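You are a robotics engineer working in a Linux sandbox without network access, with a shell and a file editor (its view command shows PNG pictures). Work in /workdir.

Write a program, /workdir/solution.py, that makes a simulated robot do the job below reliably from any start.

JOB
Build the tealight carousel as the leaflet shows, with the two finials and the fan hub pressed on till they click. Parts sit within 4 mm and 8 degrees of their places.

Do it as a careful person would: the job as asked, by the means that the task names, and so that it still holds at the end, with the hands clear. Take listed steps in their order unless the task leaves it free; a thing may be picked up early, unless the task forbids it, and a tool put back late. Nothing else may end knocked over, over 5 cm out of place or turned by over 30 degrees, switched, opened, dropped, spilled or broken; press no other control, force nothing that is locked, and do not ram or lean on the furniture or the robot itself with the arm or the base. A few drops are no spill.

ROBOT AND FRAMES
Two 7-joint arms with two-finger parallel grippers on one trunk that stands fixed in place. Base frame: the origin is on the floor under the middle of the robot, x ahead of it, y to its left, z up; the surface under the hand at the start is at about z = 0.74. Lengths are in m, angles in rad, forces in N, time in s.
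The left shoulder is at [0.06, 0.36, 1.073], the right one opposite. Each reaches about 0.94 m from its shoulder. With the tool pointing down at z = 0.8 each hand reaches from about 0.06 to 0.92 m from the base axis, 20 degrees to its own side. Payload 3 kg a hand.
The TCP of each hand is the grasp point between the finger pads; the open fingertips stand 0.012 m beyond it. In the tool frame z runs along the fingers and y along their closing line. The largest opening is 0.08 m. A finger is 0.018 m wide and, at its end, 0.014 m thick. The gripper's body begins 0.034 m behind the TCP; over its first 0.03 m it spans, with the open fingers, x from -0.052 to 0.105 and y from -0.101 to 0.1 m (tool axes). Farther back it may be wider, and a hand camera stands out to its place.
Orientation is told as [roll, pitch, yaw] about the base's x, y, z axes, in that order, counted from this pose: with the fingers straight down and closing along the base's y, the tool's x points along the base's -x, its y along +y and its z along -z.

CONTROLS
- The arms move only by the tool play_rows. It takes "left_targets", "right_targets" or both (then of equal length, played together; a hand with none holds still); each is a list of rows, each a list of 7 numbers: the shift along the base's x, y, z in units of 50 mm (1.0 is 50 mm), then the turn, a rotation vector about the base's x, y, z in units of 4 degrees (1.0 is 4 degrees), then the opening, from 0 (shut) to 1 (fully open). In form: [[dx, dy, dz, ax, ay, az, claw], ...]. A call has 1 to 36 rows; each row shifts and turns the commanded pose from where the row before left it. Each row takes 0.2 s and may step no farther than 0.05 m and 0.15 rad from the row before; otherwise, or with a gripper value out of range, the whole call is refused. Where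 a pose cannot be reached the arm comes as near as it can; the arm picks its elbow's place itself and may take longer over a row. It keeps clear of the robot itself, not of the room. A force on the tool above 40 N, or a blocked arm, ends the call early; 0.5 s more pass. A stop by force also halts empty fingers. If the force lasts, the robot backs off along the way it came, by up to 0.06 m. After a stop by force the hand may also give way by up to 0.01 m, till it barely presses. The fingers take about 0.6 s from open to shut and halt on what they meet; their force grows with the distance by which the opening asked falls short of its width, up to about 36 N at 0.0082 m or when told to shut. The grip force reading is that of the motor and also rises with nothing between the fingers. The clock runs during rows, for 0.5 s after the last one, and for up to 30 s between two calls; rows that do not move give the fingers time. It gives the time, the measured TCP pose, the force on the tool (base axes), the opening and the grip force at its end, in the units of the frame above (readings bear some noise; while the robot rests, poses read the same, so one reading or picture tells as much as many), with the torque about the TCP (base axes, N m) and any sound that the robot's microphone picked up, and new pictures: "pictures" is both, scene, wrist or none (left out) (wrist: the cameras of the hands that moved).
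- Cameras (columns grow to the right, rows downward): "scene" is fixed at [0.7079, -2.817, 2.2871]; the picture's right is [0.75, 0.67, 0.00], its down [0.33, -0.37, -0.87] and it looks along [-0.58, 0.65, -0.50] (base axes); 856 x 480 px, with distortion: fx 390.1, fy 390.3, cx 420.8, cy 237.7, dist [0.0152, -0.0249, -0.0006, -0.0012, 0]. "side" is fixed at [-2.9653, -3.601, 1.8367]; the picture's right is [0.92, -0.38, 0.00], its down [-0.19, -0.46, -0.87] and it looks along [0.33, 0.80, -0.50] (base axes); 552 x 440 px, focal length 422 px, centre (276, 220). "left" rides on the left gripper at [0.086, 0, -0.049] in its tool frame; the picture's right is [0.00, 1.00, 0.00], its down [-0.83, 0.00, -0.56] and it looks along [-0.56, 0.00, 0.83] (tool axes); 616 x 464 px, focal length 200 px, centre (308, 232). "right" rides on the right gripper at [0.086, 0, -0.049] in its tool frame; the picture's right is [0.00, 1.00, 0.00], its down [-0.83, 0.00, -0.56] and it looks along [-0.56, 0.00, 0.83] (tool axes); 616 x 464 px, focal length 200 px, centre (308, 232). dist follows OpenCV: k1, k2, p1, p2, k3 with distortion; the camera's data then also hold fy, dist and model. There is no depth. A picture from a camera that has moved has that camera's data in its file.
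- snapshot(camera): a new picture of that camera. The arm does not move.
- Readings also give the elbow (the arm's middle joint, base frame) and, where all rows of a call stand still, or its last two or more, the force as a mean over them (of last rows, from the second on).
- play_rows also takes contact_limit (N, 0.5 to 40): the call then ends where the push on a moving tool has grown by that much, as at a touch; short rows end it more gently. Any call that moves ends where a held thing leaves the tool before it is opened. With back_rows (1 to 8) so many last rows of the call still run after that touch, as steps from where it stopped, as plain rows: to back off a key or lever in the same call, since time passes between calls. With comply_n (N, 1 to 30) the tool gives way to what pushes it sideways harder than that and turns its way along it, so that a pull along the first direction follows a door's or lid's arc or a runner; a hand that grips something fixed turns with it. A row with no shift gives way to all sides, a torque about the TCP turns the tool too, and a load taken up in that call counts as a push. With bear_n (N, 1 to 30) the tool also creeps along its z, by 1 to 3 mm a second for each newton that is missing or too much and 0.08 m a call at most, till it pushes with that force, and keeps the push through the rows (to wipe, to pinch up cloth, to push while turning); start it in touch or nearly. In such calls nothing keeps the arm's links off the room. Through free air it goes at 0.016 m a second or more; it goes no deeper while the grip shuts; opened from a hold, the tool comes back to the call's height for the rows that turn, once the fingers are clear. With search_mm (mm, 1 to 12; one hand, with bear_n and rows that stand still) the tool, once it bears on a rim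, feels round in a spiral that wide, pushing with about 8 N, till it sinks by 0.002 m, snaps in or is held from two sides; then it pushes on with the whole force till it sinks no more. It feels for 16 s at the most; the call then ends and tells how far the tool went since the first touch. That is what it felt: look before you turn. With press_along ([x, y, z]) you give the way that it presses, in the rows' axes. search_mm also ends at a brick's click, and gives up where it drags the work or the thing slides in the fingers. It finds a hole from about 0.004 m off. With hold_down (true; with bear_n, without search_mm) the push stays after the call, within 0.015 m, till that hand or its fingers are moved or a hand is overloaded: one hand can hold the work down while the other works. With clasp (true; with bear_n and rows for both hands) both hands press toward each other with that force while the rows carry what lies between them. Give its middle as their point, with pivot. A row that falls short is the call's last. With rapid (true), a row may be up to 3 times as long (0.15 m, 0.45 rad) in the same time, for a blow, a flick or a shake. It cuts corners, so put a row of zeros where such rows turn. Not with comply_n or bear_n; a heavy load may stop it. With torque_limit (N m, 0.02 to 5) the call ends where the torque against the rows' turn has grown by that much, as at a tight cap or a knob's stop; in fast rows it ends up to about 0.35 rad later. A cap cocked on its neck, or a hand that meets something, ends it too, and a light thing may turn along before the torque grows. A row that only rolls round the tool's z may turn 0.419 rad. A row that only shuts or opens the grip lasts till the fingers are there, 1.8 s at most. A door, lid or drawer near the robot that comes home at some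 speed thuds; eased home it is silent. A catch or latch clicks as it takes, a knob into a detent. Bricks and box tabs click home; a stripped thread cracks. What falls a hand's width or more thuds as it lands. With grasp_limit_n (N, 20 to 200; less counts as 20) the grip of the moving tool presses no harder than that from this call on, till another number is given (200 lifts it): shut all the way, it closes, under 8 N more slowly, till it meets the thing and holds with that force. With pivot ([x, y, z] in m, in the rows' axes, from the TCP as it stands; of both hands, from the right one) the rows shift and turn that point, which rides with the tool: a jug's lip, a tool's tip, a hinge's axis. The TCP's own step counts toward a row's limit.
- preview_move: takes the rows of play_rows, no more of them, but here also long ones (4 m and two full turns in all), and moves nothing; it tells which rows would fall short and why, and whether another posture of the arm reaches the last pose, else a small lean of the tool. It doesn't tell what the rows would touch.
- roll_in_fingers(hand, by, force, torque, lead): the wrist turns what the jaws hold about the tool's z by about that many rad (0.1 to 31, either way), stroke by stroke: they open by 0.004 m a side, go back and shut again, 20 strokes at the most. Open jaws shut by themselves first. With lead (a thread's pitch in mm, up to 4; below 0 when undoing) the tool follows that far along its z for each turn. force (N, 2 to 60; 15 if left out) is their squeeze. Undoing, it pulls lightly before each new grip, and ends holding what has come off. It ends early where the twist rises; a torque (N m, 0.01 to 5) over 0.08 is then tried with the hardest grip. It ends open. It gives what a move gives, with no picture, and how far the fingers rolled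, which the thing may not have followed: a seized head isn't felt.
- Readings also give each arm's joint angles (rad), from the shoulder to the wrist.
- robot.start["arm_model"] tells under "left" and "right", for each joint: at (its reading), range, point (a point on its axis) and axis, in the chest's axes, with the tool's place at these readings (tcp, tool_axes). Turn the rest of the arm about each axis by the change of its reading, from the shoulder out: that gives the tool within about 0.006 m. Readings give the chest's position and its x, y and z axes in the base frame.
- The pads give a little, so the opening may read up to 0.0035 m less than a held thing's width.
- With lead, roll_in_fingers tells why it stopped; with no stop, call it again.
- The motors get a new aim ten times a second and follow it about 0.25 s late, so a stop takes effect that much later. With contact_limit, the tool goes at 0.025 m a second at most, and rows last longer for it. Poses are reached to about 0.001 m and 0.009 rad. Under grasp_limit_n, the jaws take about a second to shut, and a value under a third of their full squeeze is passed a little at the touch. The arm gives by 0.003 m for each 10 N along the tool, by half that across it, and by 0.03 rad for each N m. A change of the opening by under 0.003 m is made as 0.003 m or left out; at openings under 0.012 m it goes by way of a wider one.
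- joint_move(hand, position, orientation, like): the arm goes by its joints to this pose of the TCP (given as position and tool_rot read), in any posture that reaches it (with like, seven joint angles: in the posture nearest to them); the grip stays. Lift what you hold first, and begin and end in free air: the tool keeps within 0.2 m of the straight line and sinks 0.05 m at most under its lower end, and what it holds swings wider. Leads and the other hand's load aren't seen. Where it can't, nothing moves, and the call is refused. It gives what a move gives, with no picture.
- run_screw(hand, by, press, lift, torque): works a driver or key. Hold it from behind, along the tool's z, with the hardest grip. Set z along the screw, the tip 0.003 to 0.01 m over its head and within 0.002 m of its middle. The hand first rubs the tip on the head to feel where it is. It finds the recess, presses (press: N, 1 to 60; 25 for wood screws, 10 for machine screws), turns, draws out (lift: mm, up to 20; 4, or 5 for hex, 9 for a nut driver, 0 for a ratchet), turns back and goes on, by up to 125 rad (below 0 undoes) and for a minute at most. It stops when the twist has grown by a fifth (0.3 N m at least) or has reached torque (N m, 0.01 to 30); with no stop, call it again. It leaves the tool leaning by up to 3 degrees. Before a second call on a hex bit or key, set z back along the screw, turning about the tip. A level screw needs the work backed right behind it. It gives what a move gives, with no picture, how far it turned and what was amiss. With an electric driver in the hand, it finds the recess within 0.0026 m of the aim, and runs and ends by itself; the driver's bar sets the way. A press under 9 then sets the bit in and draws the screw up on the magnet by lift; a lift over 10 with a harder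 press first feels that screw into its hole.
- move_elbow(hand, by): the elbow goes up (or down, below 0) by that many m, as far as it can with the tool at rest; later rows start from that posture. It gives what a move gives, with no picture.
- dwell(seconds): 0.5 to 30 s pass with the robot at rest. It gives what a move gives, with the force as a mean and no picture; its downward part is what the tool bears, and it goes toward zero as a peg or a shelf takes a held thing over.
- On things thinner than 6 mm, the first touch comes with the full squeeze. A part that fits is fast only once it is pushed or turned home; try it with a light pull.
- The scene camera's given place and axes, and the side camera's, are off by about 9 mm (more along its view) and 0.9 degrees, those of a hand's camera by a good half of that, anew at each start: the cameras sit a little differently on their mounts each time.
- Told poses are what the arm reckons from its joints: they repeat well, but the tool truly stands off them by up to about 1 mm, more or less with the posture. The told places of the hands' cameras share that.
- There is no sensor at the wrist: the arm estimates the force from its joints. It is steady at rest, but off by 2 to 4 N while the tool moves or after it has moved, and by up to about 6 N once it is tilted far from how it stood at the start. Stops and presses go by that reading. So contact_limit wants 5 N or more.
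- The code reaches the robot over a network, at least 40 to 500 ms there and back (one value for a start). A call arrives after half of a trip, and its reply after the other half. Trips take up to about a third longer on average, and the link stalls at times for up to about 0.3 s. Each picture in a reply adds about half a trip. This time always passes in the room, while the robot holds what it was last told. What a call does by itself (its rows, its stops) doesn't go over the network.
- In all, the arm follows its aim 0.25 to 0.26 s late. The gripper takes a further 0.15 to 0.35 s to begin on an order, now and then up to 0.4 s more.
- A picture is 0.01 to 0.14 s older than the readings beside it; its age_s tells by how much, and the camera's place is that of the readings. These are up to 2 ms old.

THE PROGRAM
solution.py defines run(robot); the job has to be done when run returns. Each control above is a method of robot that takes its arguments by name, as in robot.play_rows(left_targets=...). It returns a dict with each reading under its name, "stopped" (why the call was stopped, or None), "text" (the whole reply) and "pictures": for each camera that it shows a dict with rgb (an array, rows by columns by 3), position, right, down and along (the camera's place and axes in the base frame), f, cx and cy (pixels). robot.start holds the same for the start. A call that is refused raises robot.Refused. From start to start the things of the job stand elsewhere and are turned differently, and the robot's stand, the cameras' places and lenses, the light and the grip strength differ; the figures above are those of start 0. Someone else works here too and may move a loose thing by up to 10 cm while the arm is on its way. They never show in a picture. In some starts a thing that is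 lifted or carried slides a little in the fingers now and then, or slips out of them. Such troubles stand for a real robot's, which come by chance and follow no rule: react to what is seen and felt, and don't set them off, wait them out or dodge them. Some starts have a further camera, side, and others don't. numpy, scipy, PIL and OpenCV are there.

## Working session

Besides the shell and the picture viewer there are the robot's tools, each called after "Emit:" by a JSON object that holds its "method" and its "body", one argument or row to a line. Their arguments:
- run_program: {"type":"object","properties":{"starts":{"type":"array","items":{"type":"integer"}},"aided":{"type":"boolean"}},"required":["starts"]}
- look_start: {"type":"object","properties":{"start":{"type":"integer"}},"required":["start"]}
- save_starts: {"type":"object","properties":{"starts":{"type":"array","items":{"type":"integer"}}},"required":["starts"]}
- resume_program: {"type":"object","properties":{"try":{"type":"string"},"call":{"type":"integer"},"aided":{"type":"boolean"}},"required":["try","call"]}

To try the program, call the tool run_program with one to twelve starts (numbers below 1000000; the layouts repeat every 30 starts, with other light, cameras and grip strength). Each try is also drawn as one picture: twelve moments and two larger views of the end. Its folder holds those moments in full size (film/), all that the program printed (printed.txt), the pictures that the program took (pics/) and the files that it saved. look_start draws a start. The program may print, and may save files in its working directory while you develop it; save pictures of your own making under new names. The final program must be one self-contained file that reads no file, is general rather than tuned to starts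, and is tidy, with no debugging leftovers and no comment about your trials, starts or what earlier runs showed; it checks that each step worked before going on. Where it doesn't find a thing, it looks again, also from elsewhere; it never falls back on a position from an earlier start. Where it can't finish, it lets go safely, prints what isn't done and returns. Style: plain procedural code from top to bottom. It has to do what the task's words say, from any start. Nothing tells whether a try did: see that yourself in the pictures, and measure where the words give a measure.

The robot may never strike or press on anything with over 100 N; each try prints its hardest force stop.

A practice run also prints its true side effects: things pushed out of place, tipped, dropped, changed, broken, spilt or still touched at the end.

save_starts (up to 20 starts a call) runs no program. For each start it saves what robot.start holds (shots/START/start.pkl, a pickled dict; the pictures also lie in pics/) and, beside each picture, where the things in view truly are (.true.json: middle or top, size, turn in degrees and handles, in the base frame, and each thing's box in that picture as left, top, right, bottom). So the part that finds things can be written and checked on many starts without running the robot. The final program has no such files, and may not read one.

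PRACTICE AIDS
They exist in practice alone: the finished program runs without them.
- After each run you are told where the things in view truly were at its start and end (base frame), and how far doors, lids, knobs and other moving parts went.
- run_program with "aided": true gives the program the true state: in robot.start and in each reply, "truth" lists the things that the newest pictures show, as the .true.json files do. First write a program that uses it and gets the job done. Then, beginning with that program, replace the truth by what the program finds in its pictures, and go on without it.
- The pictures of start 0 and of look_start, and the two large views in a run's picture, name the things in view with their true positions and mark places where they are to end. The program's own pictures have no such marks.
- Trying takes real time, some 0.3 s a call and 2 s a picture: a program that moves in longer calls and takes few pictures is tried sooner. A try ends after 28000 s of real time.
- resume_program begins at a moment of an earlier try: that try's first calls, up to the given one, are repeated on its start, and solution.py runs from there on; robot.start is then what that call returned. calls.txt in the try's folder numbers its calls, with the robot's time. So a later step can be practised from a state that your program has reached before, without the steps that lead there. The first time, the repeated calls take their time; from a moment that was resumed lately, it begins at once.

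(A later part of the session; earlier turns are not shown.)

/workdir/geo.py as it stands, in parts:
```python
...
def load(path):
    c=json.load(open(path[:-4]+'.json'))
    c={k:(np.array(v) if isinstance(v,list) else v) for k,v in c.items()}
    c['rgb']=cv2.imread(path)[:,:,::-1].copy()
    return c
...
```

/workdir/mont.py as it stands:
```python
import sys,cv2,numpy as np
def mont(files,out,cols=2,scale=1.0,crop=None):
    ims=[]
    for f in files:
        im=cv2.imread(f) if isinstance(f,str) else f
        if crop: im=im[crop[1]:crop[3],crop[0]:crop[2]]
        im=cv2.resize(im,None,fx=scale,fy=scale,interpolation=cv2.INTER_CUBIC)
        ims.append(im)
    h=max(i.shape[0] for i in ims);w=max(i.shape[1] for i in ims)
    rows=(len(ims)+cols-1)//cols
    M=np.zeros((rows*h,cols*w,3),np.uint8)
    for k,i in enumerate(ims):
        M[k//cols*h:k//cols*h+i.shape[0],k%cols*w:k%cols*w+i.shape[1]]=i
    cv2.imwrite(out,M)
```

View /workdir/v/a.png

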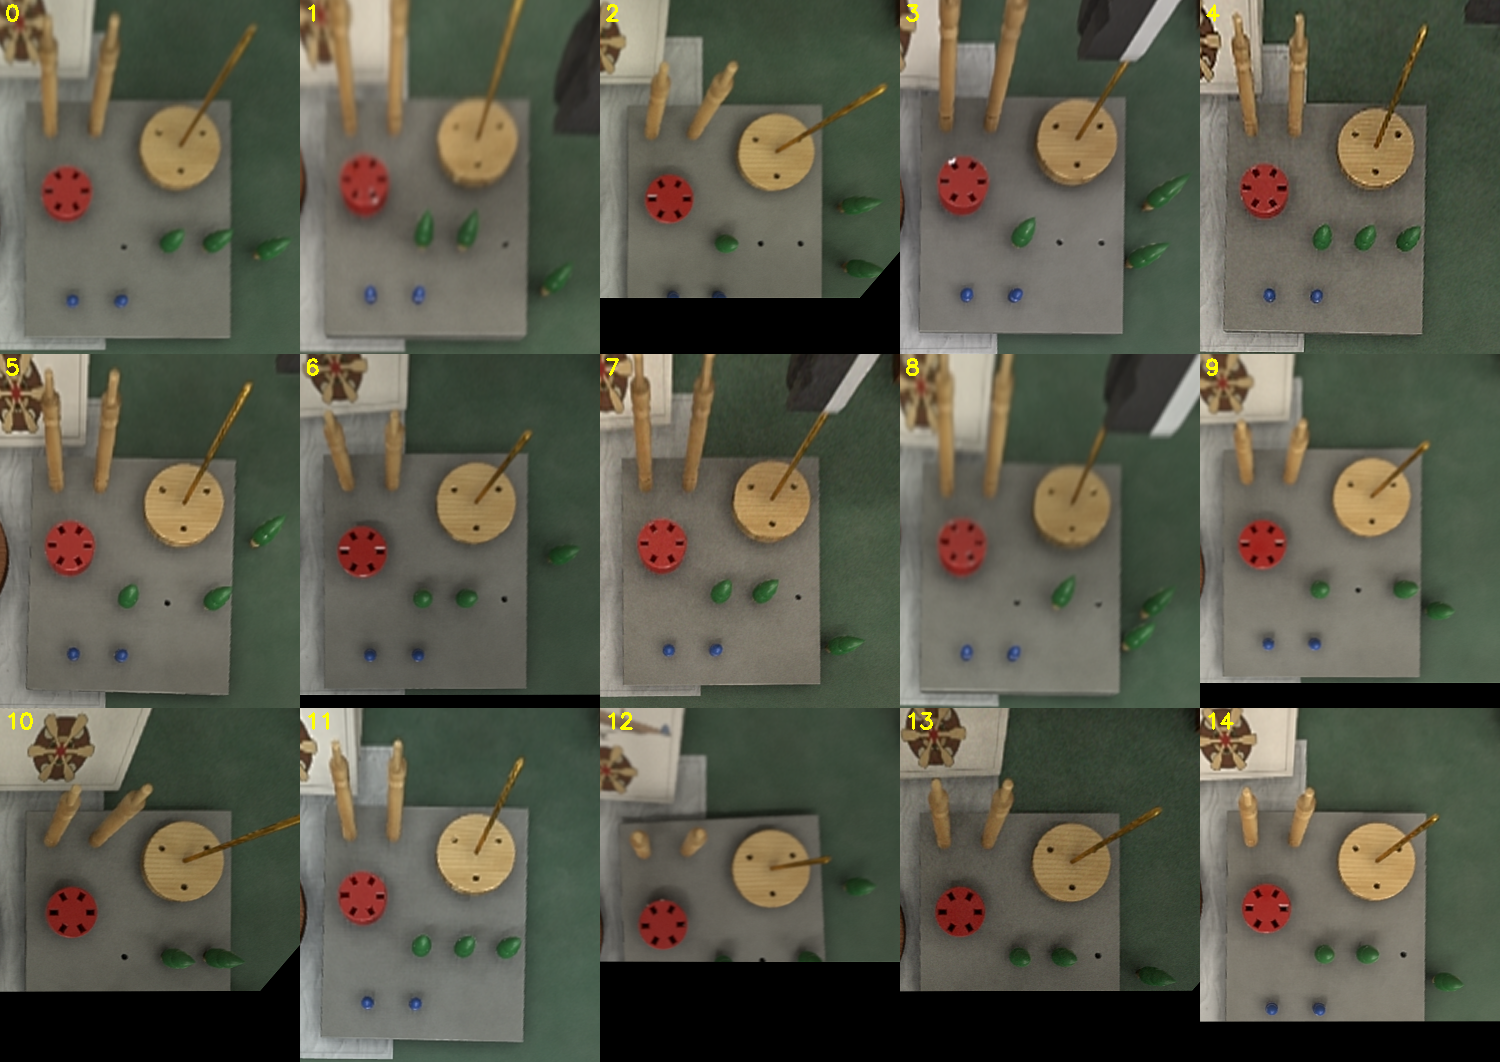

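View /workdir/v/c.png

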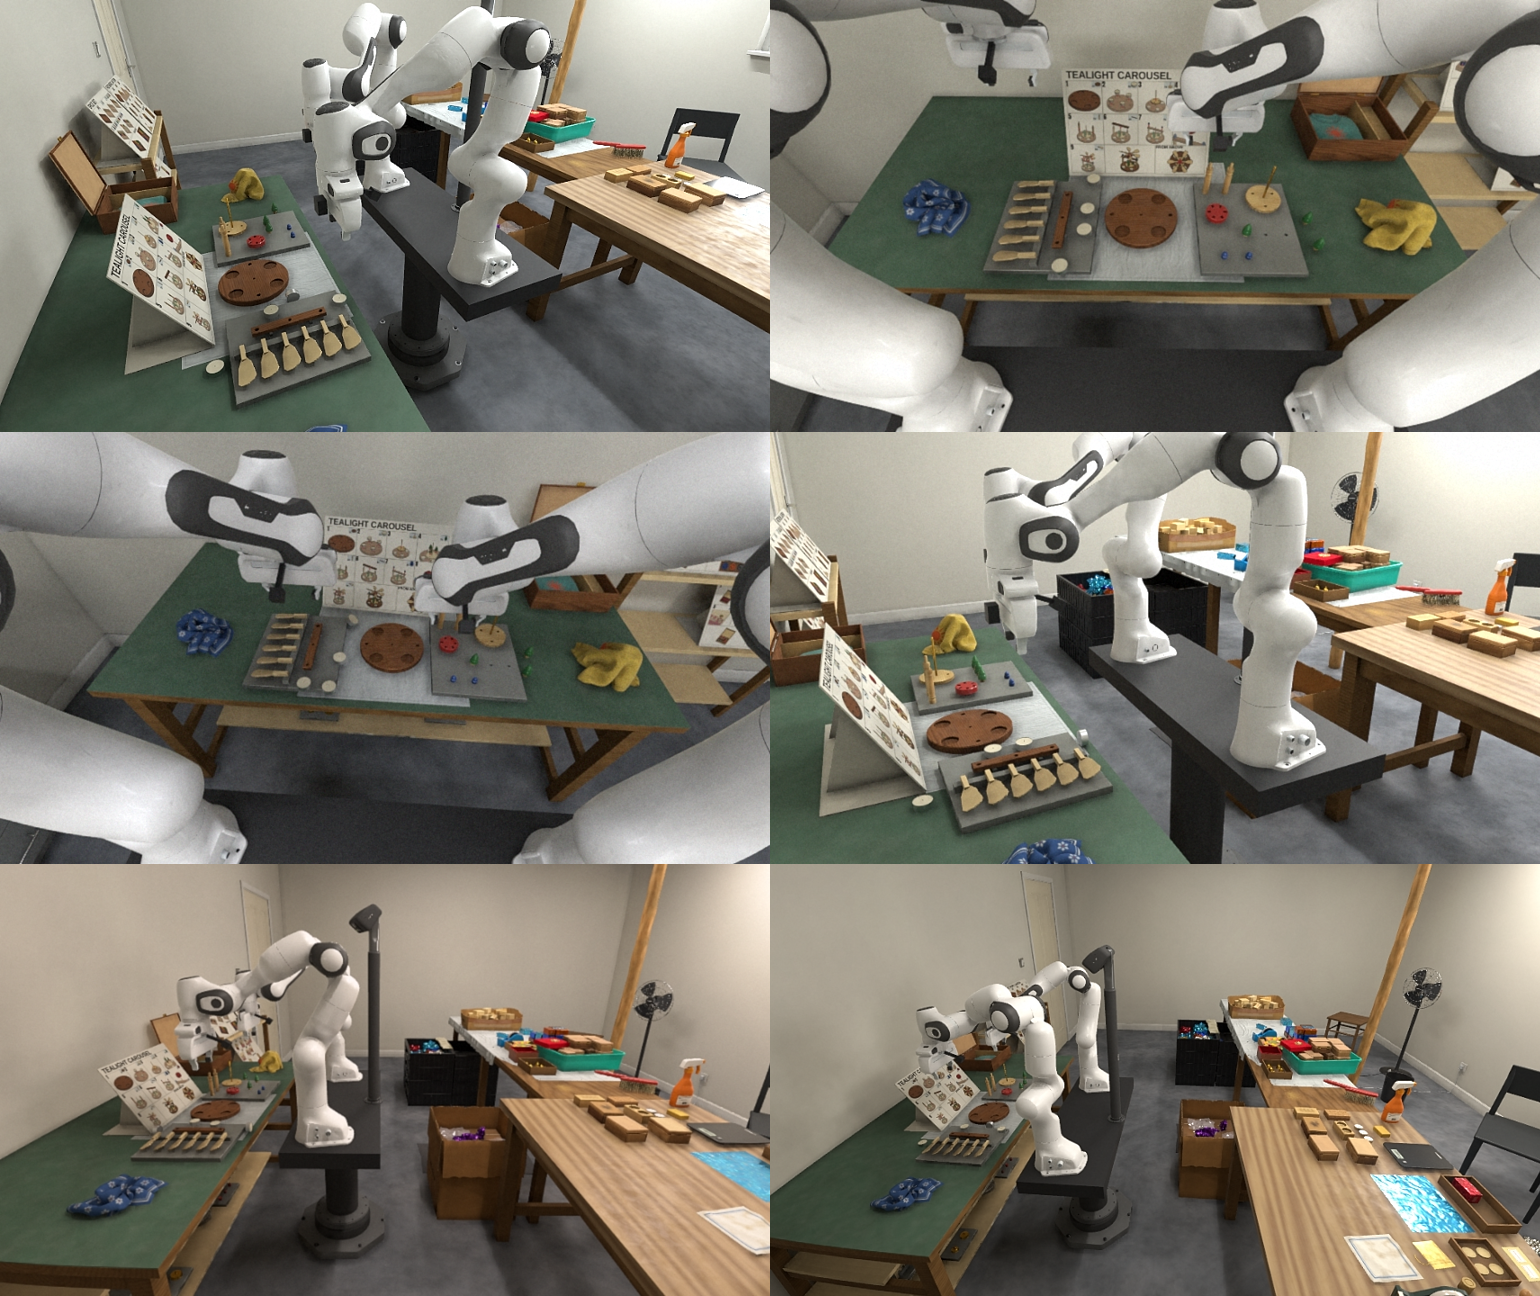

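```bash
cd /workdir; python3 -c "
import pickle,numpy as np
from scipy.spatial.transform import Rotation as Ro
np.set_printoptions(precision=4,suppress=True)
for s in range(0,30,1):
    st=pickle.load(open(f'shots/{s}/start.pkl','rb'))
    o=[]
    for h in ('left','right'):
        R=Ro.from_euler('xyz',st[h+'_tool_rot']).as_matrix()@np.diag([-1,1,-1])
        c=st['pictures'][h]
        o+= [R.T@(c['position']-st[h+'_position']),R.T@c['along'],c['f']]
    print(s,*o,list(st['pictures']), np.array(st['chest position']))
"
cat > lib0.py <<'E'
import numpy as np, cv2, json, pickle
from scipy.spatial.transform import Rotation as Ro
R0=np.diag([-1.,1,-1])
def rot(roll=0,pitch=0,yaw=0): return Ro.from_euler('xyz',[roll,pitch,yaw],degrees=True).as_matrix()@R0
S={}
def pose(h):
    r=S['r']; return np.array(r[h+'_position']),Ro.from_euler('xyz',r[h+'_tool_rot']).as_matrix()@R0
def move(robot,h,p,R=None,claw=1.0,step=0.04,pics='none',**kw):
    p0,Rc=pose(h)
    if R is None: R=Rc
    d=np.array(p)-p0; w=Ro.from_matrix(R@Rc.T).as_rotvec()
    n=int(max(1,np.ceil(np.linalg.norm(d)/step),np.ceil(np.linalg.norm(w)/0.13)))
    rows=[[*(d/n/0.05),*(np.degrees(w)/n/4),claw]]*n
    r=robot.play_rows(**{h+'_targets':[list(map(float,x)) for x in rows]},pictures=pics,**kw)
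    S['r']=r
    print(h,'->',np.round(p,4),r[h+'_position'],r[h+'_tool_rot'],r[h+'_ft_force'],r['stopped'],r['time'])
    return r
E
cat lib0.py > solution.py; cat >> solution.py <<'E'
def run(robot):
    S['r']=robot.start
    # leaflet
    move(robot,'left',[0.5,0.35,1.05],rot())
    r=move(robot,'right',[0.80,0.0,1.02],rot(),pics='wrist'); print(r['text']); print(r.keys())
    move(robot,'right',[0.80,-0.05,0.93],rot(0,-15,0),pics='wrist')
    move(robot,'right',[0.80,0.07,0.93],rot(0,-15,0),pics='wrist')
    move(robot,'right',[0.78,0.0,0.86],rot(0,-15,0),pics='wrist')
    move(robot,'right',[0.66,-0.04,0.86],rot(),pics='wrist')
    move(robot,'right',[0.66,-0.04,0.95],rot(),pics='wrist')
    move(robot,'right',[0.70,-0.28,0.95],rot(),pics='wrist')
    move(robot,'right',[0.64,-0.24,0.93],rot(),pics='wrist')
    move(robot,'right',[0.56,-0.28,0.83],rot(),pics='wrist')
    move(robot,'right',[0.47,-0.28,0.83],rot(0,-30,0),pics='wrist')
    move(robot,'right',[0.55,-0.36,0.86],rot(0,-45,0),pics='wrist')
    move(robot,'right',[0.55,-0.45,0.83],rot(0,-45,0),pics='wrist')
    move(robot,'left',[0.55,0.28,0.84],rot(),pics='wrist')
    move(robot,'left',[0.47,0.28,0.80],rot(0,-40,0),pics='wrist')
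    move(robot,'left',[0.6,0.22,0.86],rot(),pics='wrist')
    move(robot,'left',[0.6,0.26,0.84],rot(0,0,90),pics='wrist')
    move(robot,'left',[0.6,0.3,0.84],rot(0,0,0),pics='wrist')
    move(robot,'left',[0.6,0.3,0.84],rot(0,0,-90),pics='wrist')
    move(robot,'left',[0.6,0.4,0.82],rot(0,-35,-90),pics='wrist')
E
```

```text
0 [ 0.0861  0.0009 -0.05  ] [-0.5614 -0.0002  0.8276] 200.3 [ 0.0857 -0.0006 -0.0486] [-0.5625  0.0013  0.8268] 200.3 ['scene', 'right', 'left', 'side'] [-0.0001 -0.0001  1.0729]
1 [ 0.0864  0.     -0.0498] [-0.5625  0.0001  0.8268] 200.3 [ 0.0849  0.0003 -0.0487] [-0.5625 -0.0005  0.8268] 200.3 ['scene', 'right', 'left', 'side'] [0.    0.    1.073]
2 [ 0.0863 -0.0001 -0.0495] [-0.5619 -0.0004  0.8272] 200.3 [ 0.0852  0.0001 -0.0486] [-0.562   0.0003  0.8272] 200.3 ['scene', 'right', 'left', 'side'] [ 0.     -0.      1.0731]
3 [ 0.0855 -0.0004 -0.0499] [-0.5616 -0.001   0.8274] 200.3 [ 0.0867  0.0002 -0.0485] [-0.563  -0.0004  0.8265] 200.3 ['scene', 'right', 'left', 'side'] [ 0.0001 -0.0001  1.0729]
4 [ 0.0861 -0.0003 -0.0493] [-0.5631  0.0005  0.8265] 200.3 [ 0.0862  0.0006 -0.0488] [-0.5631  0.0017  0.8264] 200.3 ['scene', 'right', 'left', 'side'] [-0.0001 -0.0002  1.073 ]
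5 [ 0.0854 -0.0003 -0.0498] [-0.562  -0.0014  0.8271] 200.3 [ 0.087   0.0003 -0.0485] [-0.5623 -0.0015  0.827 ] 200.3 ['scene', 'right', 'left', 'side'] [-0.0001  0.      1.0731]
6 [ 0.0852  0.0003 -0.0495] [-0.5625 -0.0017  0.8268] 200.3 [ 0.0868  0.0001 -0.0483] [-0.5626 -0.0006  0.8268] 200.3 ['scene', 'right', 'left', 'side'] [0.    0.    1.073]
7 [ 0.0865  0.     -0.0496] [-0.5619 -0.0004  0.8273] 200.3 [ 0.0853 -0.0001 -0.0483] [-0.5616 -0.0002  0.8275] 200.3 ['scene', 'right', 'left', 'side'] [-0.0002  0.0001  1.0729]
8 [ 0.0861  0.0006 -0.0495] [-0.5642 -0.0011  0.8257] 200.3 [ 0.0854 -0.0009 -0.0487] [-0.5623 -0.0009  0.8269] 200.3 ['scene', 'right', 'left', 'side'] [ 0.    -0.     1.073]
9 [ 0.0866 -0.0002 -0.05  ] [-0.562   0.0006  0.8271] 200.3 [ 0.0853  0.001  -0.0485] [-0.5621  0.0003  0.8271] 200.3 ['scene', 'right', 'left', 'side'] [ 0.     -0.0002  1.073 ]
10 [ 0.0856  0.0005 -0.0498] [-0.5621 -0.0004  0.827 ] 200.3 [ 0.0864 -0.0009 -0.0483] [-0.5626  0.0004  0.8268] 200.3 ['scene', 'right', 'left', 'side'] [ 0.0001 -0.      1.073 ]
11 [ 0.0848  0.     -0.0487] [-0.5621  0.      0.8271] 200.3 [ 0.087  -0.0002 -0.0486] [-0.562  -0.0011  0.8271] 200.3 ['scene', 'right', 'left', 'side'] [-0.0001  0.0002  1.0731]
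12 [ 0.0856  0.0001 -0.0499] [-0.5639  0.0004  0.8259] 200.3 [ 0.0867 -0.0008 -0.0484] [-0.5629 -0.0004  0.8265] 200.3 ['scene', 'right', 'left', 'side'] [-0.0002  0.0003  1.0729]
13 [ 0.0859 -0.0005 -0.0492] [-0.5637 -0.0003  0.826 ] 200.3 [ 0.0866  0.0005 -0.0488] [-0.5634  0.0001  0.8262] 200.3 ['scene', 'right', 'left', 'side'] [-0.0001 -0.      1.0729]
14 [ 0.0855 -0.0003 -0.0496] [-0.5625  0.0002  0.8268] 200.3 [ 0.0867  0.     -0.0488] [-0.562   0.      0.8271] 200.3 ['scene', 'right', 'left', 'side'] [0.0002 0.0001 1.0728]
15 [ 0.0855  0.0003 -0.0497] [-0.5629  0.0006  0.8265] 200.3 [ 0.0865 -0.0008 -0.049 ] [-0.5624  0.0004  0.8269] 200.3 ['scene', 'right', 'left', 'side'] [ 0.0001 -0.0001  1.0729]
16 [ 0.0863 -0.0005 -0.0497] [-0.5615 -0.0005  0.8274] 200.3 [ 0.0857  0.0002 -0.0488] [-0.5616 -0.0003  0.8273] 200.3 ['scene', 'right', 'left', 'side'] [-0.     -0.      1.0728]
17 [ 0.0865 -0.0003 -0.0499] [-0.5628  0.0003  0.8266] 200.3 [ 0.086   0.0008 -0.0483] [-0.563   0.0013  0.8264] 200.3 ['scene', 'right', 'left', 'side'] [-0.0001 -0.      1.0729]
18 [ 0.0862  0.0004 -0.0494] [-0.5618  0.0004  0.8272] 200.3 [ 0.0857 -0.0004 -0.0487] [-0.5626 -0.0001  0.8268] 200.3 ['scene', 'right', 'left', 'side'] [-0.0001 -0.      1.0731]
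19 [ 0.0867  0.0003 -0.0496] [-0.5621 -0.001   0.8271] 200.3 [ 0.0855  0.0001 -0.0483] [-0.5624 -0.0006  0.827 ] 200.3 ['scene', 'right', 'left', 'side'] [ 0.0001 -0.0001  1.0729]
20 [ 0.0859 -0.0005 -0.0497] [-0.5619 -0.0009  0.8272] 200.3 [ 0.0865  0.0007 -0.0487] [-0.5625 -0.0015  0.8268] 200.3 ['scene', 'right', 'left', 'side'] [-0.      0.0001  1.073 ]
21 [ 0.0859 -0.0003 -0.0495] [-0.5635 -0.0005  0.8262] 200.3 [ 0.0858  0.0007 -0.0488] [-0.5639 -0.0002  0.8258] 200.3 ['scene', 'right', 'left', 'side'] [-0.      0.0001  1.0731]
22 [ 0.0864  0.0008 -0.0499] [-0.5618 -0.0018  0.8272] 200.3 [ 0.0856 -0.0008 -0.0486] [-0.5626 -0.0011  0.8267] 200.3 ['scene', 'right', 'left', 'side'] [-0.      0.0001  1.0729]
23 [ 0.0864 -0.0003 -0.0497] [-0.5631  0.0021  0.8263] 200.3 [ 0.086   0.0008 -0.0488] [-0.5628  0.0021  0.8266] 200.3 ['scene', 'right', 'left', 'side'] [-0.    -0.     1.073]
24 [ 0.086   0.0007 -0.0499] [-0.5627  0.0039  0.8267] 200.3 [ 0.0855 -0.0007 -0.0487] [-0.5627  0.0021  0.8267] 200.3 ['scene', 'right', 'left', 'side'] [0.     0.     1.0729]
25 [ 0.0856  0.0001 -0.0496] [-0.5615 -0.0023  0.8275] 200.3 [ 0.0867 -0.     -0.0485] [-0.5612 -0.0019  0.8277] 200.3 ['scene', 'right', 'left', 'side'] [-0.0001 -0.0001  1.0733]
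26 [ 0.0865 -0.0004 -0.0497] [-0.5619 -0.0013  0.8272] 200.3 [ 0.0856  0.0005 -0.0487] [-0.5614 -0.0016  0.8276] 200.3 ['scene', 'right', 'left', 'side'] [0.     0.0001 1.0729]
27 [ 0.0863 -0.0003 -0.0496] [-0.562   0.0009  0.8272] 200.3 [ 0.0864  0.0009 -0.0485] [-0.5627  0.0027  0.8266] 200.3 ['scene', 'right', 'left', 'side'] [0.0001 0.0001 1.0729]
28 [ 0.0857  0.0007 -0.0495] [-0.563  -0.001   0.8264] 200.3 [ 0.0857 -0.0008 -0.0484] [-0.5629 -0.0004  0.8266] 200.3 ['scene', 'right', 'left', 'side'] [-0.     -0.0001  1.073 ]
29 [ 0.0859  0.0004 -0.0498] [-0.5621 -0.0005  0.8271] 200.3 [ 0.0863 -0.0007 -0.0486] [-0.5613  0.0005  0.8276] 200.3 ['scene', 'right', 'left', 'side'] [0.0001 0.0002 1.0731]
```

Emit:
{"method": "run_program", "body": {
  "starts": [0],
  "aided": true
}}

```text
start 0: the program ran to its end; ended at 43 s after 20 calls; force stops 0; side effects: none; picture: runs/003_start0/film.png
truly, at the start (base frame, m): carousel base middle [0.631, -0.041, 0.75], turned -84.0 degrees; carousel turntable middle [0.72, -0.365, 0.817], turned -90.0 degrees; green wooden tree middle [0.598, -0.479, 0.768], turned 2.0 degrees; green wooden tree middle [0.603, -0.353, 0.778], turned -90.0 degrees; green wooden tree middle [0.603, -0.406, 0.778], turned -90.0 degrees; turned pillar middle [0.75, -0.207, 0.808], turned -90.0 degrees; turned pillar middle [0.75, -0.263, 0.808], turned -90.0 degrees; cross beam middle [0.645, 0.204, 0.772], turned 1.0 degrees; fan vane middle [0.523, 0.297, 0.775], turned 91.0 degrees; fan vane middle [0.571, 0.298, 0.775], turned 91.0 degrees; fan vane middle [0.619, 0.299, 0.775], turned 91.0 degrees; fan vane middle [0.667, 0.3, 0.775], turned 91.0 degrees; fan vane middle [0.715, 0.301, 0.775], turned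 91.0 degrees; fan vane middle [0.763, 0.302, 0.775], turned 91.0 degrees; cream tealight middle [0.521, 0.137, 0.766], turned -14.0 degrees; cream tealight middle [0.583, 0.136, 0.766], turned 160.0 degrees
truly, at the end (base frame, m): carousel base middle [0.631, -0.041, 0.75], turned -84.0 degrees; carousel turntable middle [0.72, -0.365, 0.817], turned -90.0 degrees; green wooden tree middle [0.598, -0.479, 0.768], turned 2.0 degrees; green wooden tree middle [0.603, -0.353, 0.778], turned -90.0 degrees; green wooden tree middle [0.603, -0.406, 0.778], turned -90.0 degrees; turned pillar middle [0.75, -0.207, 0.808], turned -90.0 degrees; turned pillar middle [0.75, -0.263, 0.808], turned -90.0 degrees; cross beam middle [0.645, 0.204, 0.772], turned 1.0 degrees; fan vane middle [0.523, 0.297, 0.775], turned 91.0 degrees; fan vane middle [0.571, 0.298, 0.775], turned 91.0 degrees; fan vane middle [0.619, 0.299, 0.775], turned 91.0 degrees; fan vane middle [0.667, 0.3, 0.775], turned 91.0 degrees; fan vane middle [0.715, 0.301, 0.775], turned 91.0 degrees; fan vane middle [0.763, 0.302, 0.775], turned 91.0 degrees; cream tealight middle [0.521, 0.137, 0.766], turned -14.0 degrees; cream tealight middle [0.583, 0.136, 0.766], turned 160.0 degrees
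 m and 0.0 rad)
right joints allow a turn about the tool's z of: [1.571, -4.189]
chest position: [-0.0001, -0.0001, 1.0729]
chest axes: [[1.0, 0.0, 0.0], [0.0, 1.0, 0.0], [0.0, 0.0, 1.0]]
dict_keys(['stopped', 'text', 'time', 'left_position', 'left_tool_rot', 'left_ft_force', 'left_ft_torque', 'left_width', 'left_grip_force', 'left_joint angles', 'left_elbow', 'right_position', 'right_tool_rot', 'right_ft_force', 'right_ft_torque', 'right_width', 'right_grip_force', 'right_joint angles', 'right_elbow', 'right hand out of reach, approached as far as the arm can', "right joints allow a turn about the tool's z of", 'chest position', 'chest axes', 'truth', 'pictures'])
right -> [ 0.8  -0.05  0.93] [0.8002, -0.0507, 0.9304] [0.002, -0.263, -0.003] [1.1, -0.4, 0.2] None 6.2
right -> [0.8  0.07 0.93] [0.7994, 0.0598, 0.9296] [0.002, -0.263, -0.003] [0.5, 0.6, -1.2] None 8.3
right -> [0.78 0.   0.86] [0.7795, 0.0, 0.8605] [0.0, -0.262, 0.005] [0.0, 0.1, -0.9] None 10.2
right -> [ 0.66 -0.04  0.86] [0.6598, -0.0403, 0.8591] [-0.003, -0.007, 0.0] [1.3, 0.6, 0.5] None 11.8
right -> [ 0.66 -0.04  0.95] [0.66, -0.0398, 0.9511] [0.002, 0.002, 0.0] [1.4, 1.0, 0.1] None 13.2
right -> [ 0.7  -0.28  0.95] [0.6999, -0.2797, 0.9492] [0.004, 0.003, 0.002] [-0.3, 1.0, 0.3] None 15.3
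right -> [ 0.64 -0.24  0.93] [0.6399, -0.2397, 0.9299] [-0.004, -0.002, -0.002] [-0.3, 0.8, 0.7] None 16.7
right -> [ 0.56 -0.28  0.83] [0.5599, -0.2801, 0.8299] [-0.004, -0.002, -0.002] [1.0, -0.2, 0.0] None 18.3
right -> [ 0.47 -0.28  0.83] [0.4704, -0.2809, 0.8304] [0.007, -0.517, -0.004] [1.9, -0.2, -0.1] None 20.2
right -> [ 0.55 -0.36  0.86] [0.4877, -0.2963, 0.8375] [-0.002, -0.567, 0.003] [-0.1, -0.3, -0.1] None 21.2
right -> [ 0.55 -0.45  0.83] [0.4906, -0.3027, 0.8381] [-0.002, -0.567, 0.003] [-0.7, -0.5, 0.2] None 22.2
left -> [0.55 0.28 0.84] [0.5498, 0.2799, 0.8394] [-0.002, 0.002, -0.002] [-0.8, 0.4, 2.1] None 24.3
left -> [0.47 0.28 0.8 ] [0.47, 0.28, 0.7997] [0.0, -0.705, -0.003] [1.0, 1.8, 0.2] None 28.7
left -> [0.6  0.22 0.86] [0.6002, 0.2197, 0.8605] [0.003, 0.009, 0.005] [-1.0, 0.8, 0.4] None 30.7
left -> [0.6  0.26 0.84] [0.6, 0.26, 0.8396] [-0.003, -0.005, 1.569] [0.8, -0.8, 1.8] None 34.2
left -> [0.6  0.3  0.84] [0.6001, 0.3, 0.8399] [0.0, -0.003, -0.005] [-0.2, -1.4, 0.9] None 37.6
left -> [0.6  0.3  0.84] [0.6, 0.3003, 0.8399] [0.0, 0.002, -1.569] [-0.9, 0.9, 0.5] None 41.0
left -> [0.6  0.4  0.82] [0.5999, 0.399, 0.8205] [-0.002, -0.607, -1.567] [0.6, 0.3, 4.1] None 42.8
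```

```bash
cd /workdir; ls runs/003_start0 runs/003_start0/pics | head -80 | tr '\n' ' '; head -c 3500 runs/003_start0/printed.txt; cat runs/003_start0/calls.txt | head -8
```

```text
runs/003_start0: calls.txt film film.png pics printed.txt solution.py  runs/003_start0/pics: 000_left.json 000_left.png 000_right.json 000_right.png 000_scene.json 000_scene.png 000_side.json 000_side.png 002_right.json 002_right.png 003_right.json 003_right.png 005_right.json 005_right.png 006_right.json 006_right.png 007_right.json 007_right.png 009_right.json 009_right.png 010_right.json 010_right.png 011_right.json 011_right.png 012_right.json 012_right.png 014_right.json 014_right.png 015_right.json 015_right.png 016_right.json 016_right.png 017_left.json 017_left.png 019_left.json 019_left.png 020_left.json 020_left.png 022_left.json 022_left.png 023_left.json 023_left.png 025_left.json 025_left.png 026_left.json 026_left.png left -> [0.5  0.35 1.05] [0.5, 0.3503, 1.0503] [-0.002, 0.002, -0.002] [-2.5, -1.4, -0.3] None 1.4
right -> [0.8  0.   1.02] [0.7738, -0.0213, 1.0234] [0.0, 0.0, 0.002] [0.1, 0.4, -0.2] None 4.2
time: 4.2
left_position: [0.4998, 0.3499, 1.0503]
left_tool_rot: [0.002, 0.002, 0.0]
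left_ft_force: [-0.9, 0.7, 0.3]
left_ft_torque: [-0.07, -0.14, 0.0]
left_width: 0.08
left_grip_force: 0.1
left_joint angles: [0.059, -0.298, -0.033, 2.45, -0.014, 0.99, 0.033]
left_elbow: [0.0461, 0.3641, 1.3989]
right_position: [0.7738, -0.0213, 1.0234]
right_tool_rot: [0.0, 0.0, 0.002]
right_ft_force: [0.1, 0.4, -0.2]
right_ft_torque: [0.06, 0.05, -0.2]
right_width: 0.08
right_grip_force: 0.1
right_joint angles: [0.412, 1.11, 0.117, 0.443, -0.105, 1.59, 0.461]
right_elbow: [0.349, -0.2231, 1.14]
right hand out of reach, approached as far as the arm can: row 9 (row 9: the arm is stretched; short by 0.034 m and 0.0 rad)
right joints allow a turn about the tool's z of: [1.571, -4.189]
chest position: [-0.0001, -0.0001, 1.0729]
chest axes: [[1.0, 0.0, 0.0], [0.0, 1.0, 0.0], [0.0, 0.0, 1.0]]
dict_keys(['stopped', 'text', 'time', 'left_position', 'left_tool_rot', 'left_ft_force', 'left_ft_torque', 'left_width', 'left_grip_force', 'left_joint angles', 'left_elbow', 'right_position', 'right_tool_rot', 'right_ft_force', 'right_ft_torque', 'right_width', 'right_grip_force', 'right_joint angles', 'right_elbow', 'right hand out of reach, approached as far as the arm can', "right joints allow a turn about the tool's z of", 'chest position', 'chest axes', 'truth', 'pictures'])
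right -> [ 0.8  -0.05  0.93] [0.8002, -0.0507, 0.9304] [0.002, -0.263, -0.003] [1.1, -0.4, 0.2] None 6.2
right -> [0.8  0.07 0.93] [0.7994, 0.0598, 0.9296] [0.002, -0.263, -0.003] [0.5, 0.6, -1.2] None 8.3
right -> [0.78 0.   0.86] [0.7795, 0.0, 0.8605] [0.0, -0.262, 0.005] [0.0, 0.1, -0.9] None 10.2
right -> [ 0.66 -0.04  0.86] [0.6598, -0.0403, 0.8591] [-0.003, -0.007, 0.0] [1.3, 0.6, 0.5] None 11.8
right -> [ 0.66 -0.04  0.95] [0.66, -0.0398, 0.9511] [0.002, 0.002, 0.0] [1.4, 1.0, 0.1] None 13.2
right -> [ 0.7  -0.28  0.95] [0.6999, -0.2797, 0.9492] [0.004, 0.003, 0.002] [-0.3, 1.0, 0.3] None 15.3
right -> [ 0.64 -0.24  0.93] [0.6399, -0.2397, 0.9299] [-0.004, -0.002, -0.002] [-0.3, 0.8, 0.7] None 16.7
right -> [ 0.56 -0.28  0.83] [0.5599, -0.2801, 0.8299] [-0.004, -0.002, -0.002] [1.0, -0.2, 0.0] None 18.3
right -> [ 0.47 -0.28  0.83] [0.4704, -0.2809, 0.8304] [0.007, -0.517, -0.004] [1.9, -0.2, -0.1] None 20.2
right -> [ 0.55 -0.36  0.86] [0.4877, -0.2963, 0.8375] [-0.002, -0.567, 0.003] [-0.1, -0.3, -0.1] None 21.2
right -> [ 0.55 -0.45  0.83] [0.4906, -0.3027, 0.8381] [-0.002, -0.567, 0.003] [-0.7, -0.5, 0.2] None 22.2
left -> [0.55 0.28 0.84] [0.5498, 0.2799, 0.8394] [-0.002, 0.002, -0.002] [-0.8, 0.4, 2.1] None 24.3
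left -> [0.47 0.28 0.8 ] [0.47, 0.28, 0.7997] [0.0, -0.705, -0.003] [1.0, 1.8, 0.2] None 28.7
left -> [0.6  0.22 0.86] [0.6002, 0.2197, 0.8605] [0.003, 0.009, 0.005] [-1.0, 0.8, 0.4] None 30.7
left -> [0.6  0.26 0.84] [0.6, 0.26, 0.8396] [-0.003, -0.005, 1.569] [0.8, -0.8, 1.8] None 34.2
left -> [0.6  0.3  0.84] [0.6001, 0.3, 0.8399] [0.0, -0.003, -0.005] [-0.2, -1.4, 0.9] None 37.6
left -> [0.6  0.3  0.84] [0.6, 0.3003, 0.8399] [0.0, 0.002, -1.569] [-0.9, 0.9, 0.5] None 41.0
left -> [0.6  0.4  0.82] [0.5999, 0.399, 0.8205] [-0.002, -0.607, -1.567] [0.6, 0.3, 4.1] None 42.8
1 1.4 s play_rows
2 4.2 s play_rows
3 6.2 s play_rows
4 8.3 s play_rows
5 10.2 s play_rows
6 11.8 s play_rows
7 13.2 s play_rows
8 15.3 s play_rows
```

View /workdir/runs/003_start0/film.png

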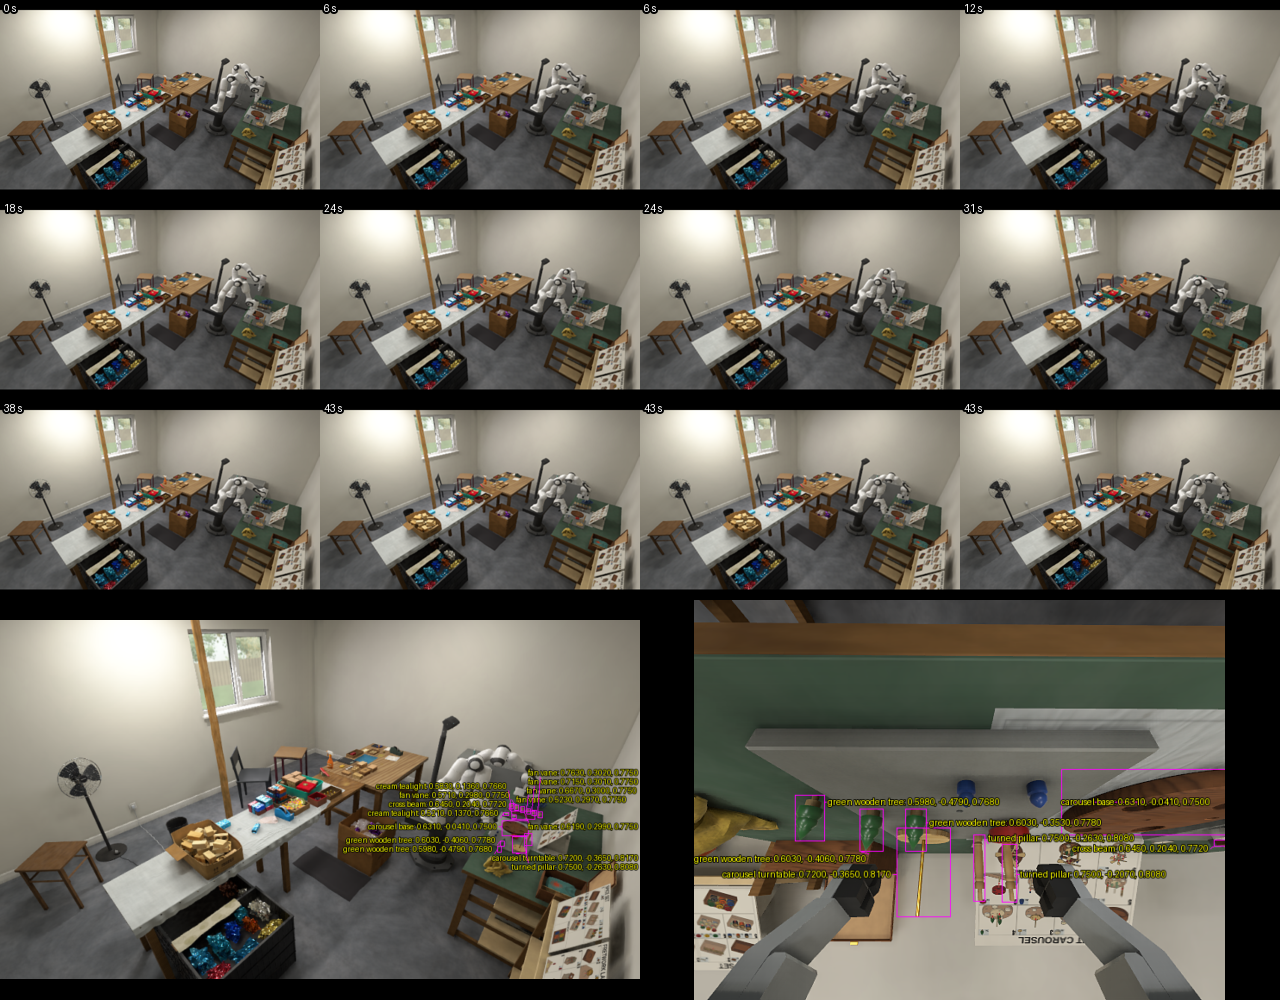

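```bash
cd /workdir; cat > vw.py <<'E'
#!/usr/bin/env python3
# vw.py out cols scale crop(x0,y0,x1,y1|-) files...   (rotated 180 deg)
import sys,cv2,numpy as np
from mont import mont
out,cols,sc,crop=sys.argv[1:5]
ims=[]
for f in sys.argv[5:]:
    im=cv2.imread(f)
    if crop!='-':
        x0,y0,x1,y1=map(int,crop.split(',')); im=im[y0:y1,x0:x1]
    im=cv2.resize(im[::-1,::-1],None,fx=float(sc),fy=float(sc),interpolation=cv2.INTER_CUBIC)
    cv2.putText(im,f.split('/')[-1][:-4],(4,14),0,0.5,(0,255,255),1)
    ims.append(im)
mont(ims,out,int(cols))
E
chmod +x vw.py; P=runs/003_start0/pics; ./vw.py v/a.png 2 1.3 - $P/003_right.png $P/005_right.png $P/006_right.png $P/007_right.png;  ./vw.py v/b.png 2 1.3 - $P/010_right.png $P/011_right.png $P/012_right.png $P/014_right.png
```

```text
(no output)
```

View /workdir/v/a.png

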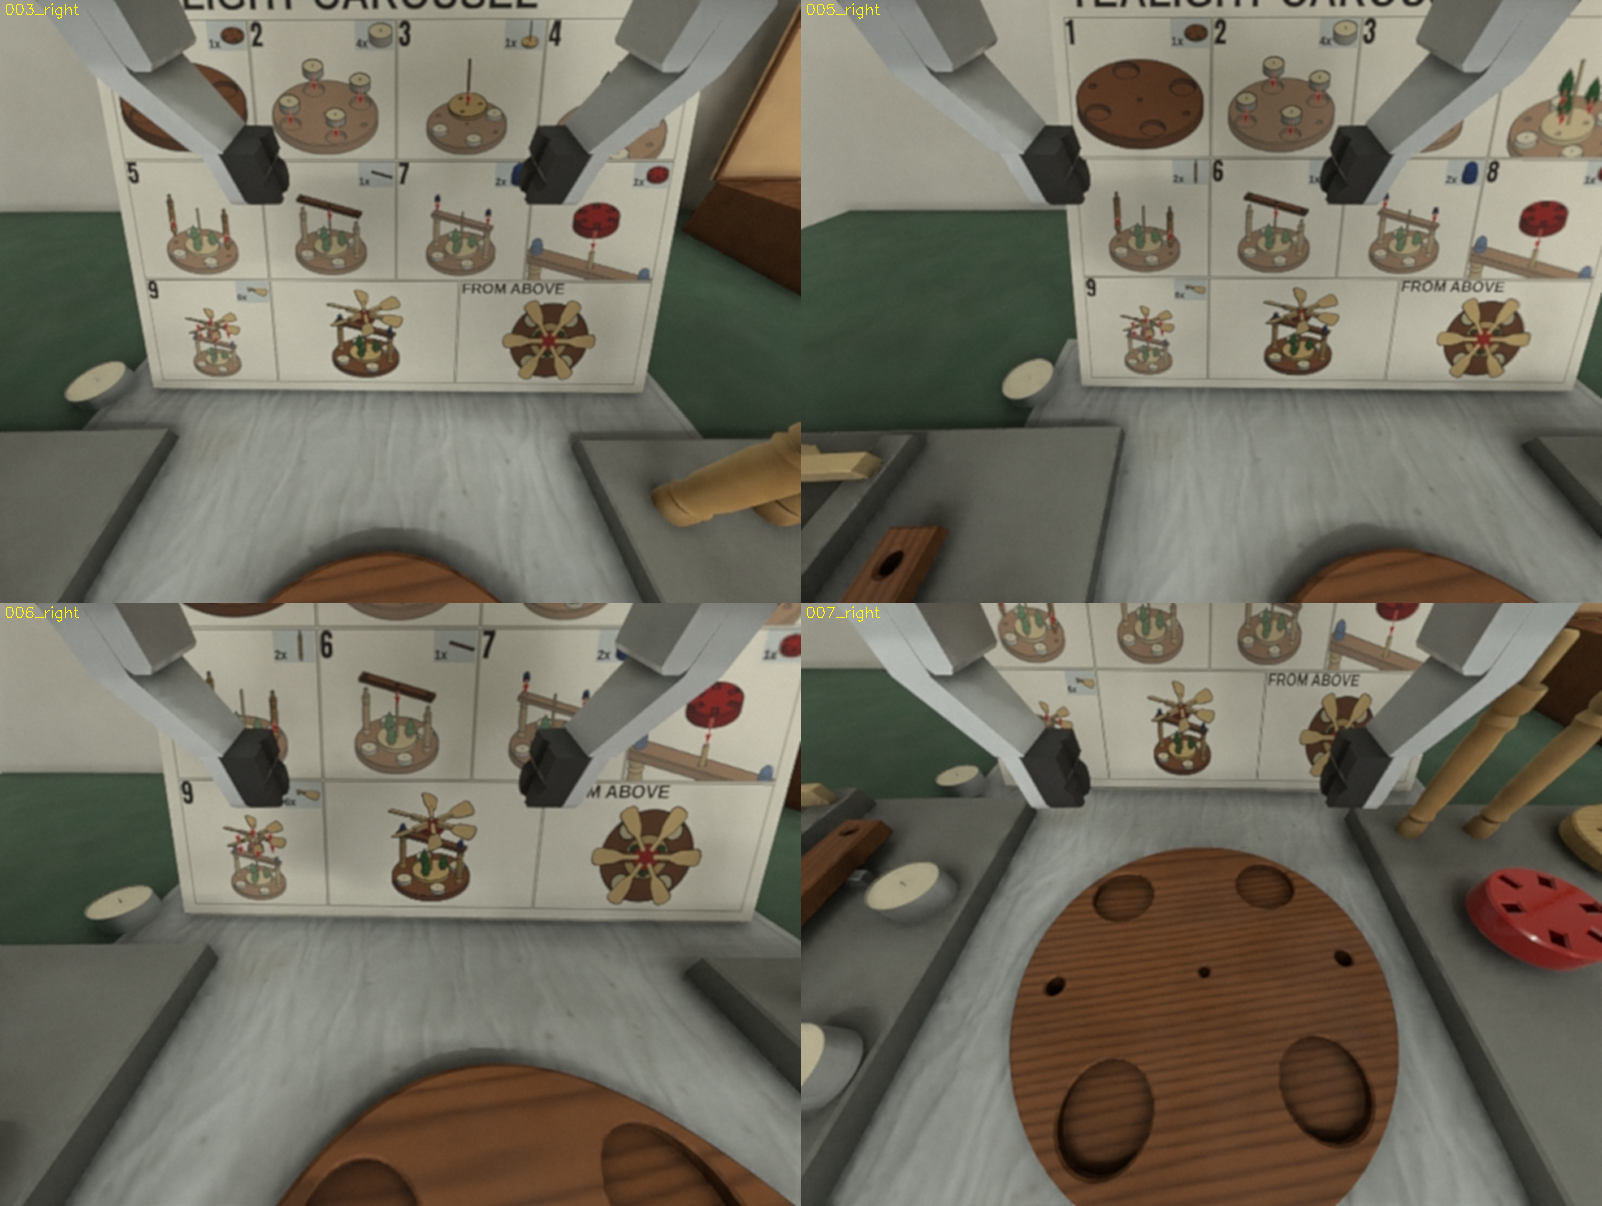

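View /workdir/v/b.png

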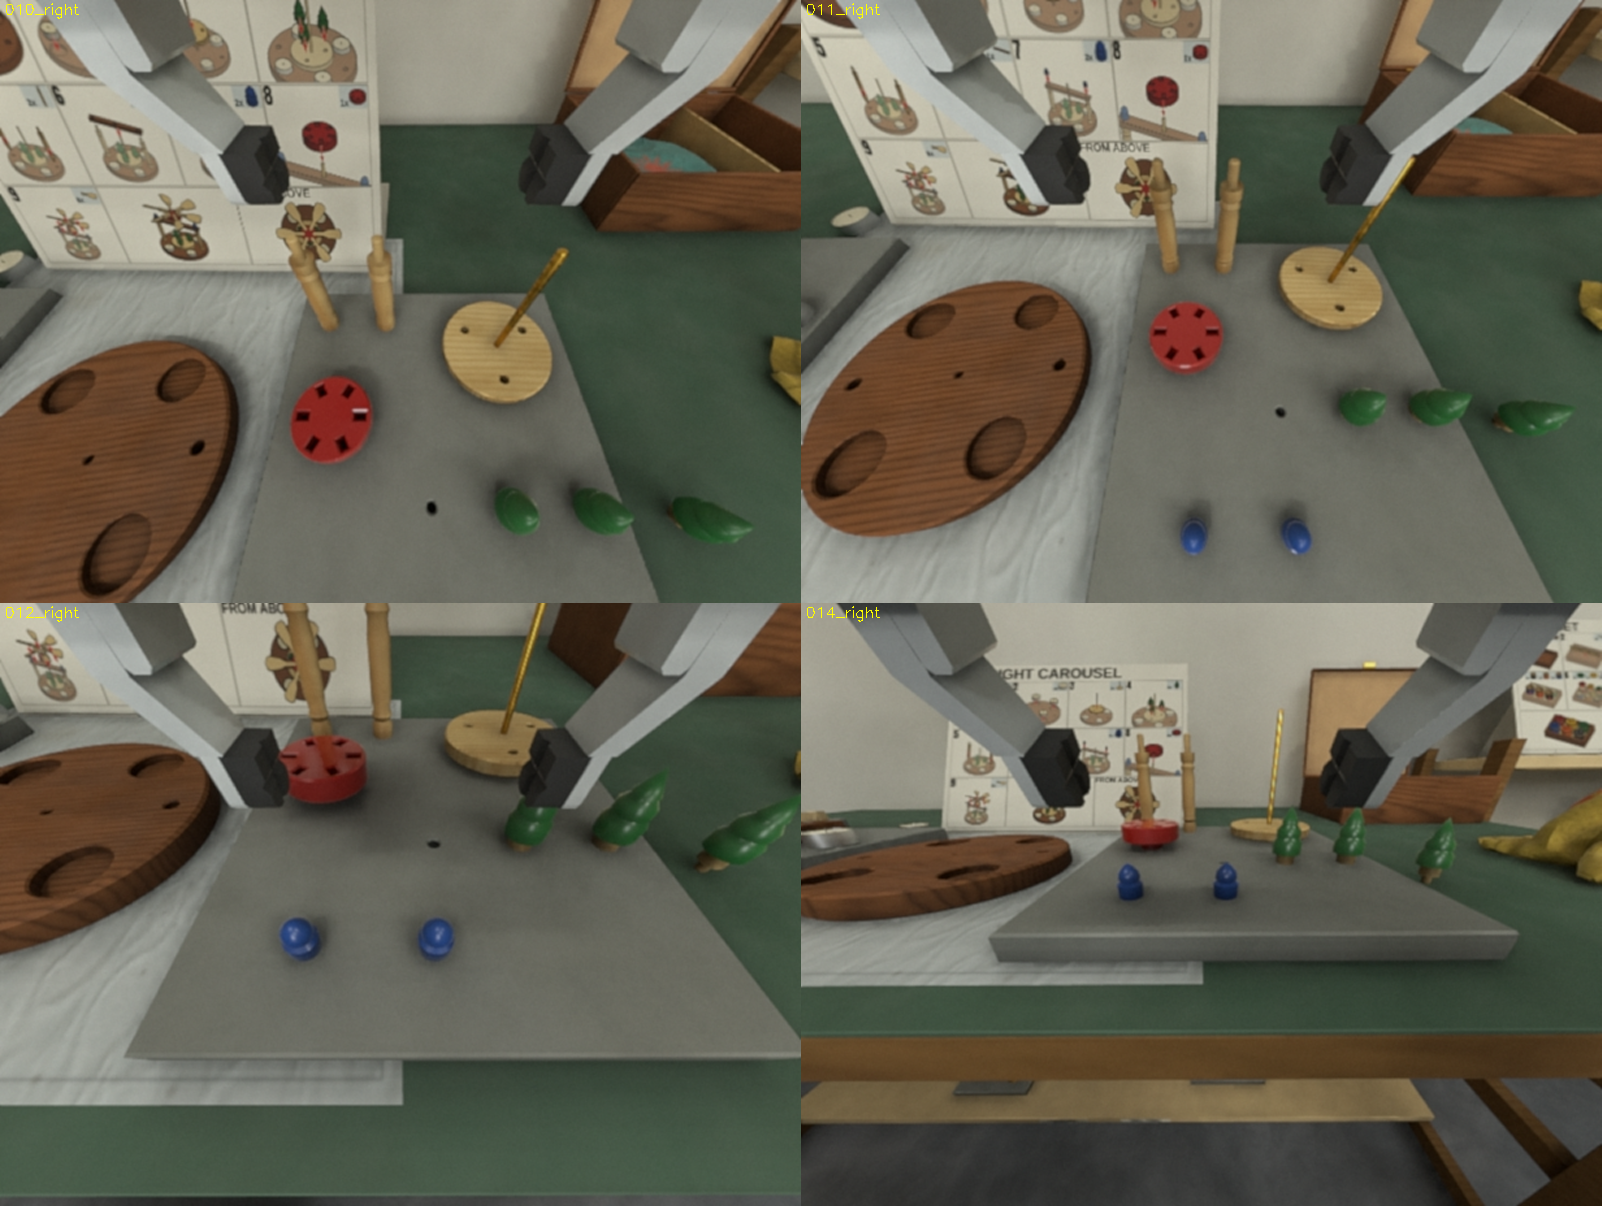

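```bash
cd /workdir; P=runs/003_start0/pics; ./vw.py v/a.png 2 1.3 - $P/017_left.png $P/019_left.png $P/020_left.png $P/022_left.png  $P/025_left.png $P/026_left.png
```

```text
(no output)
```

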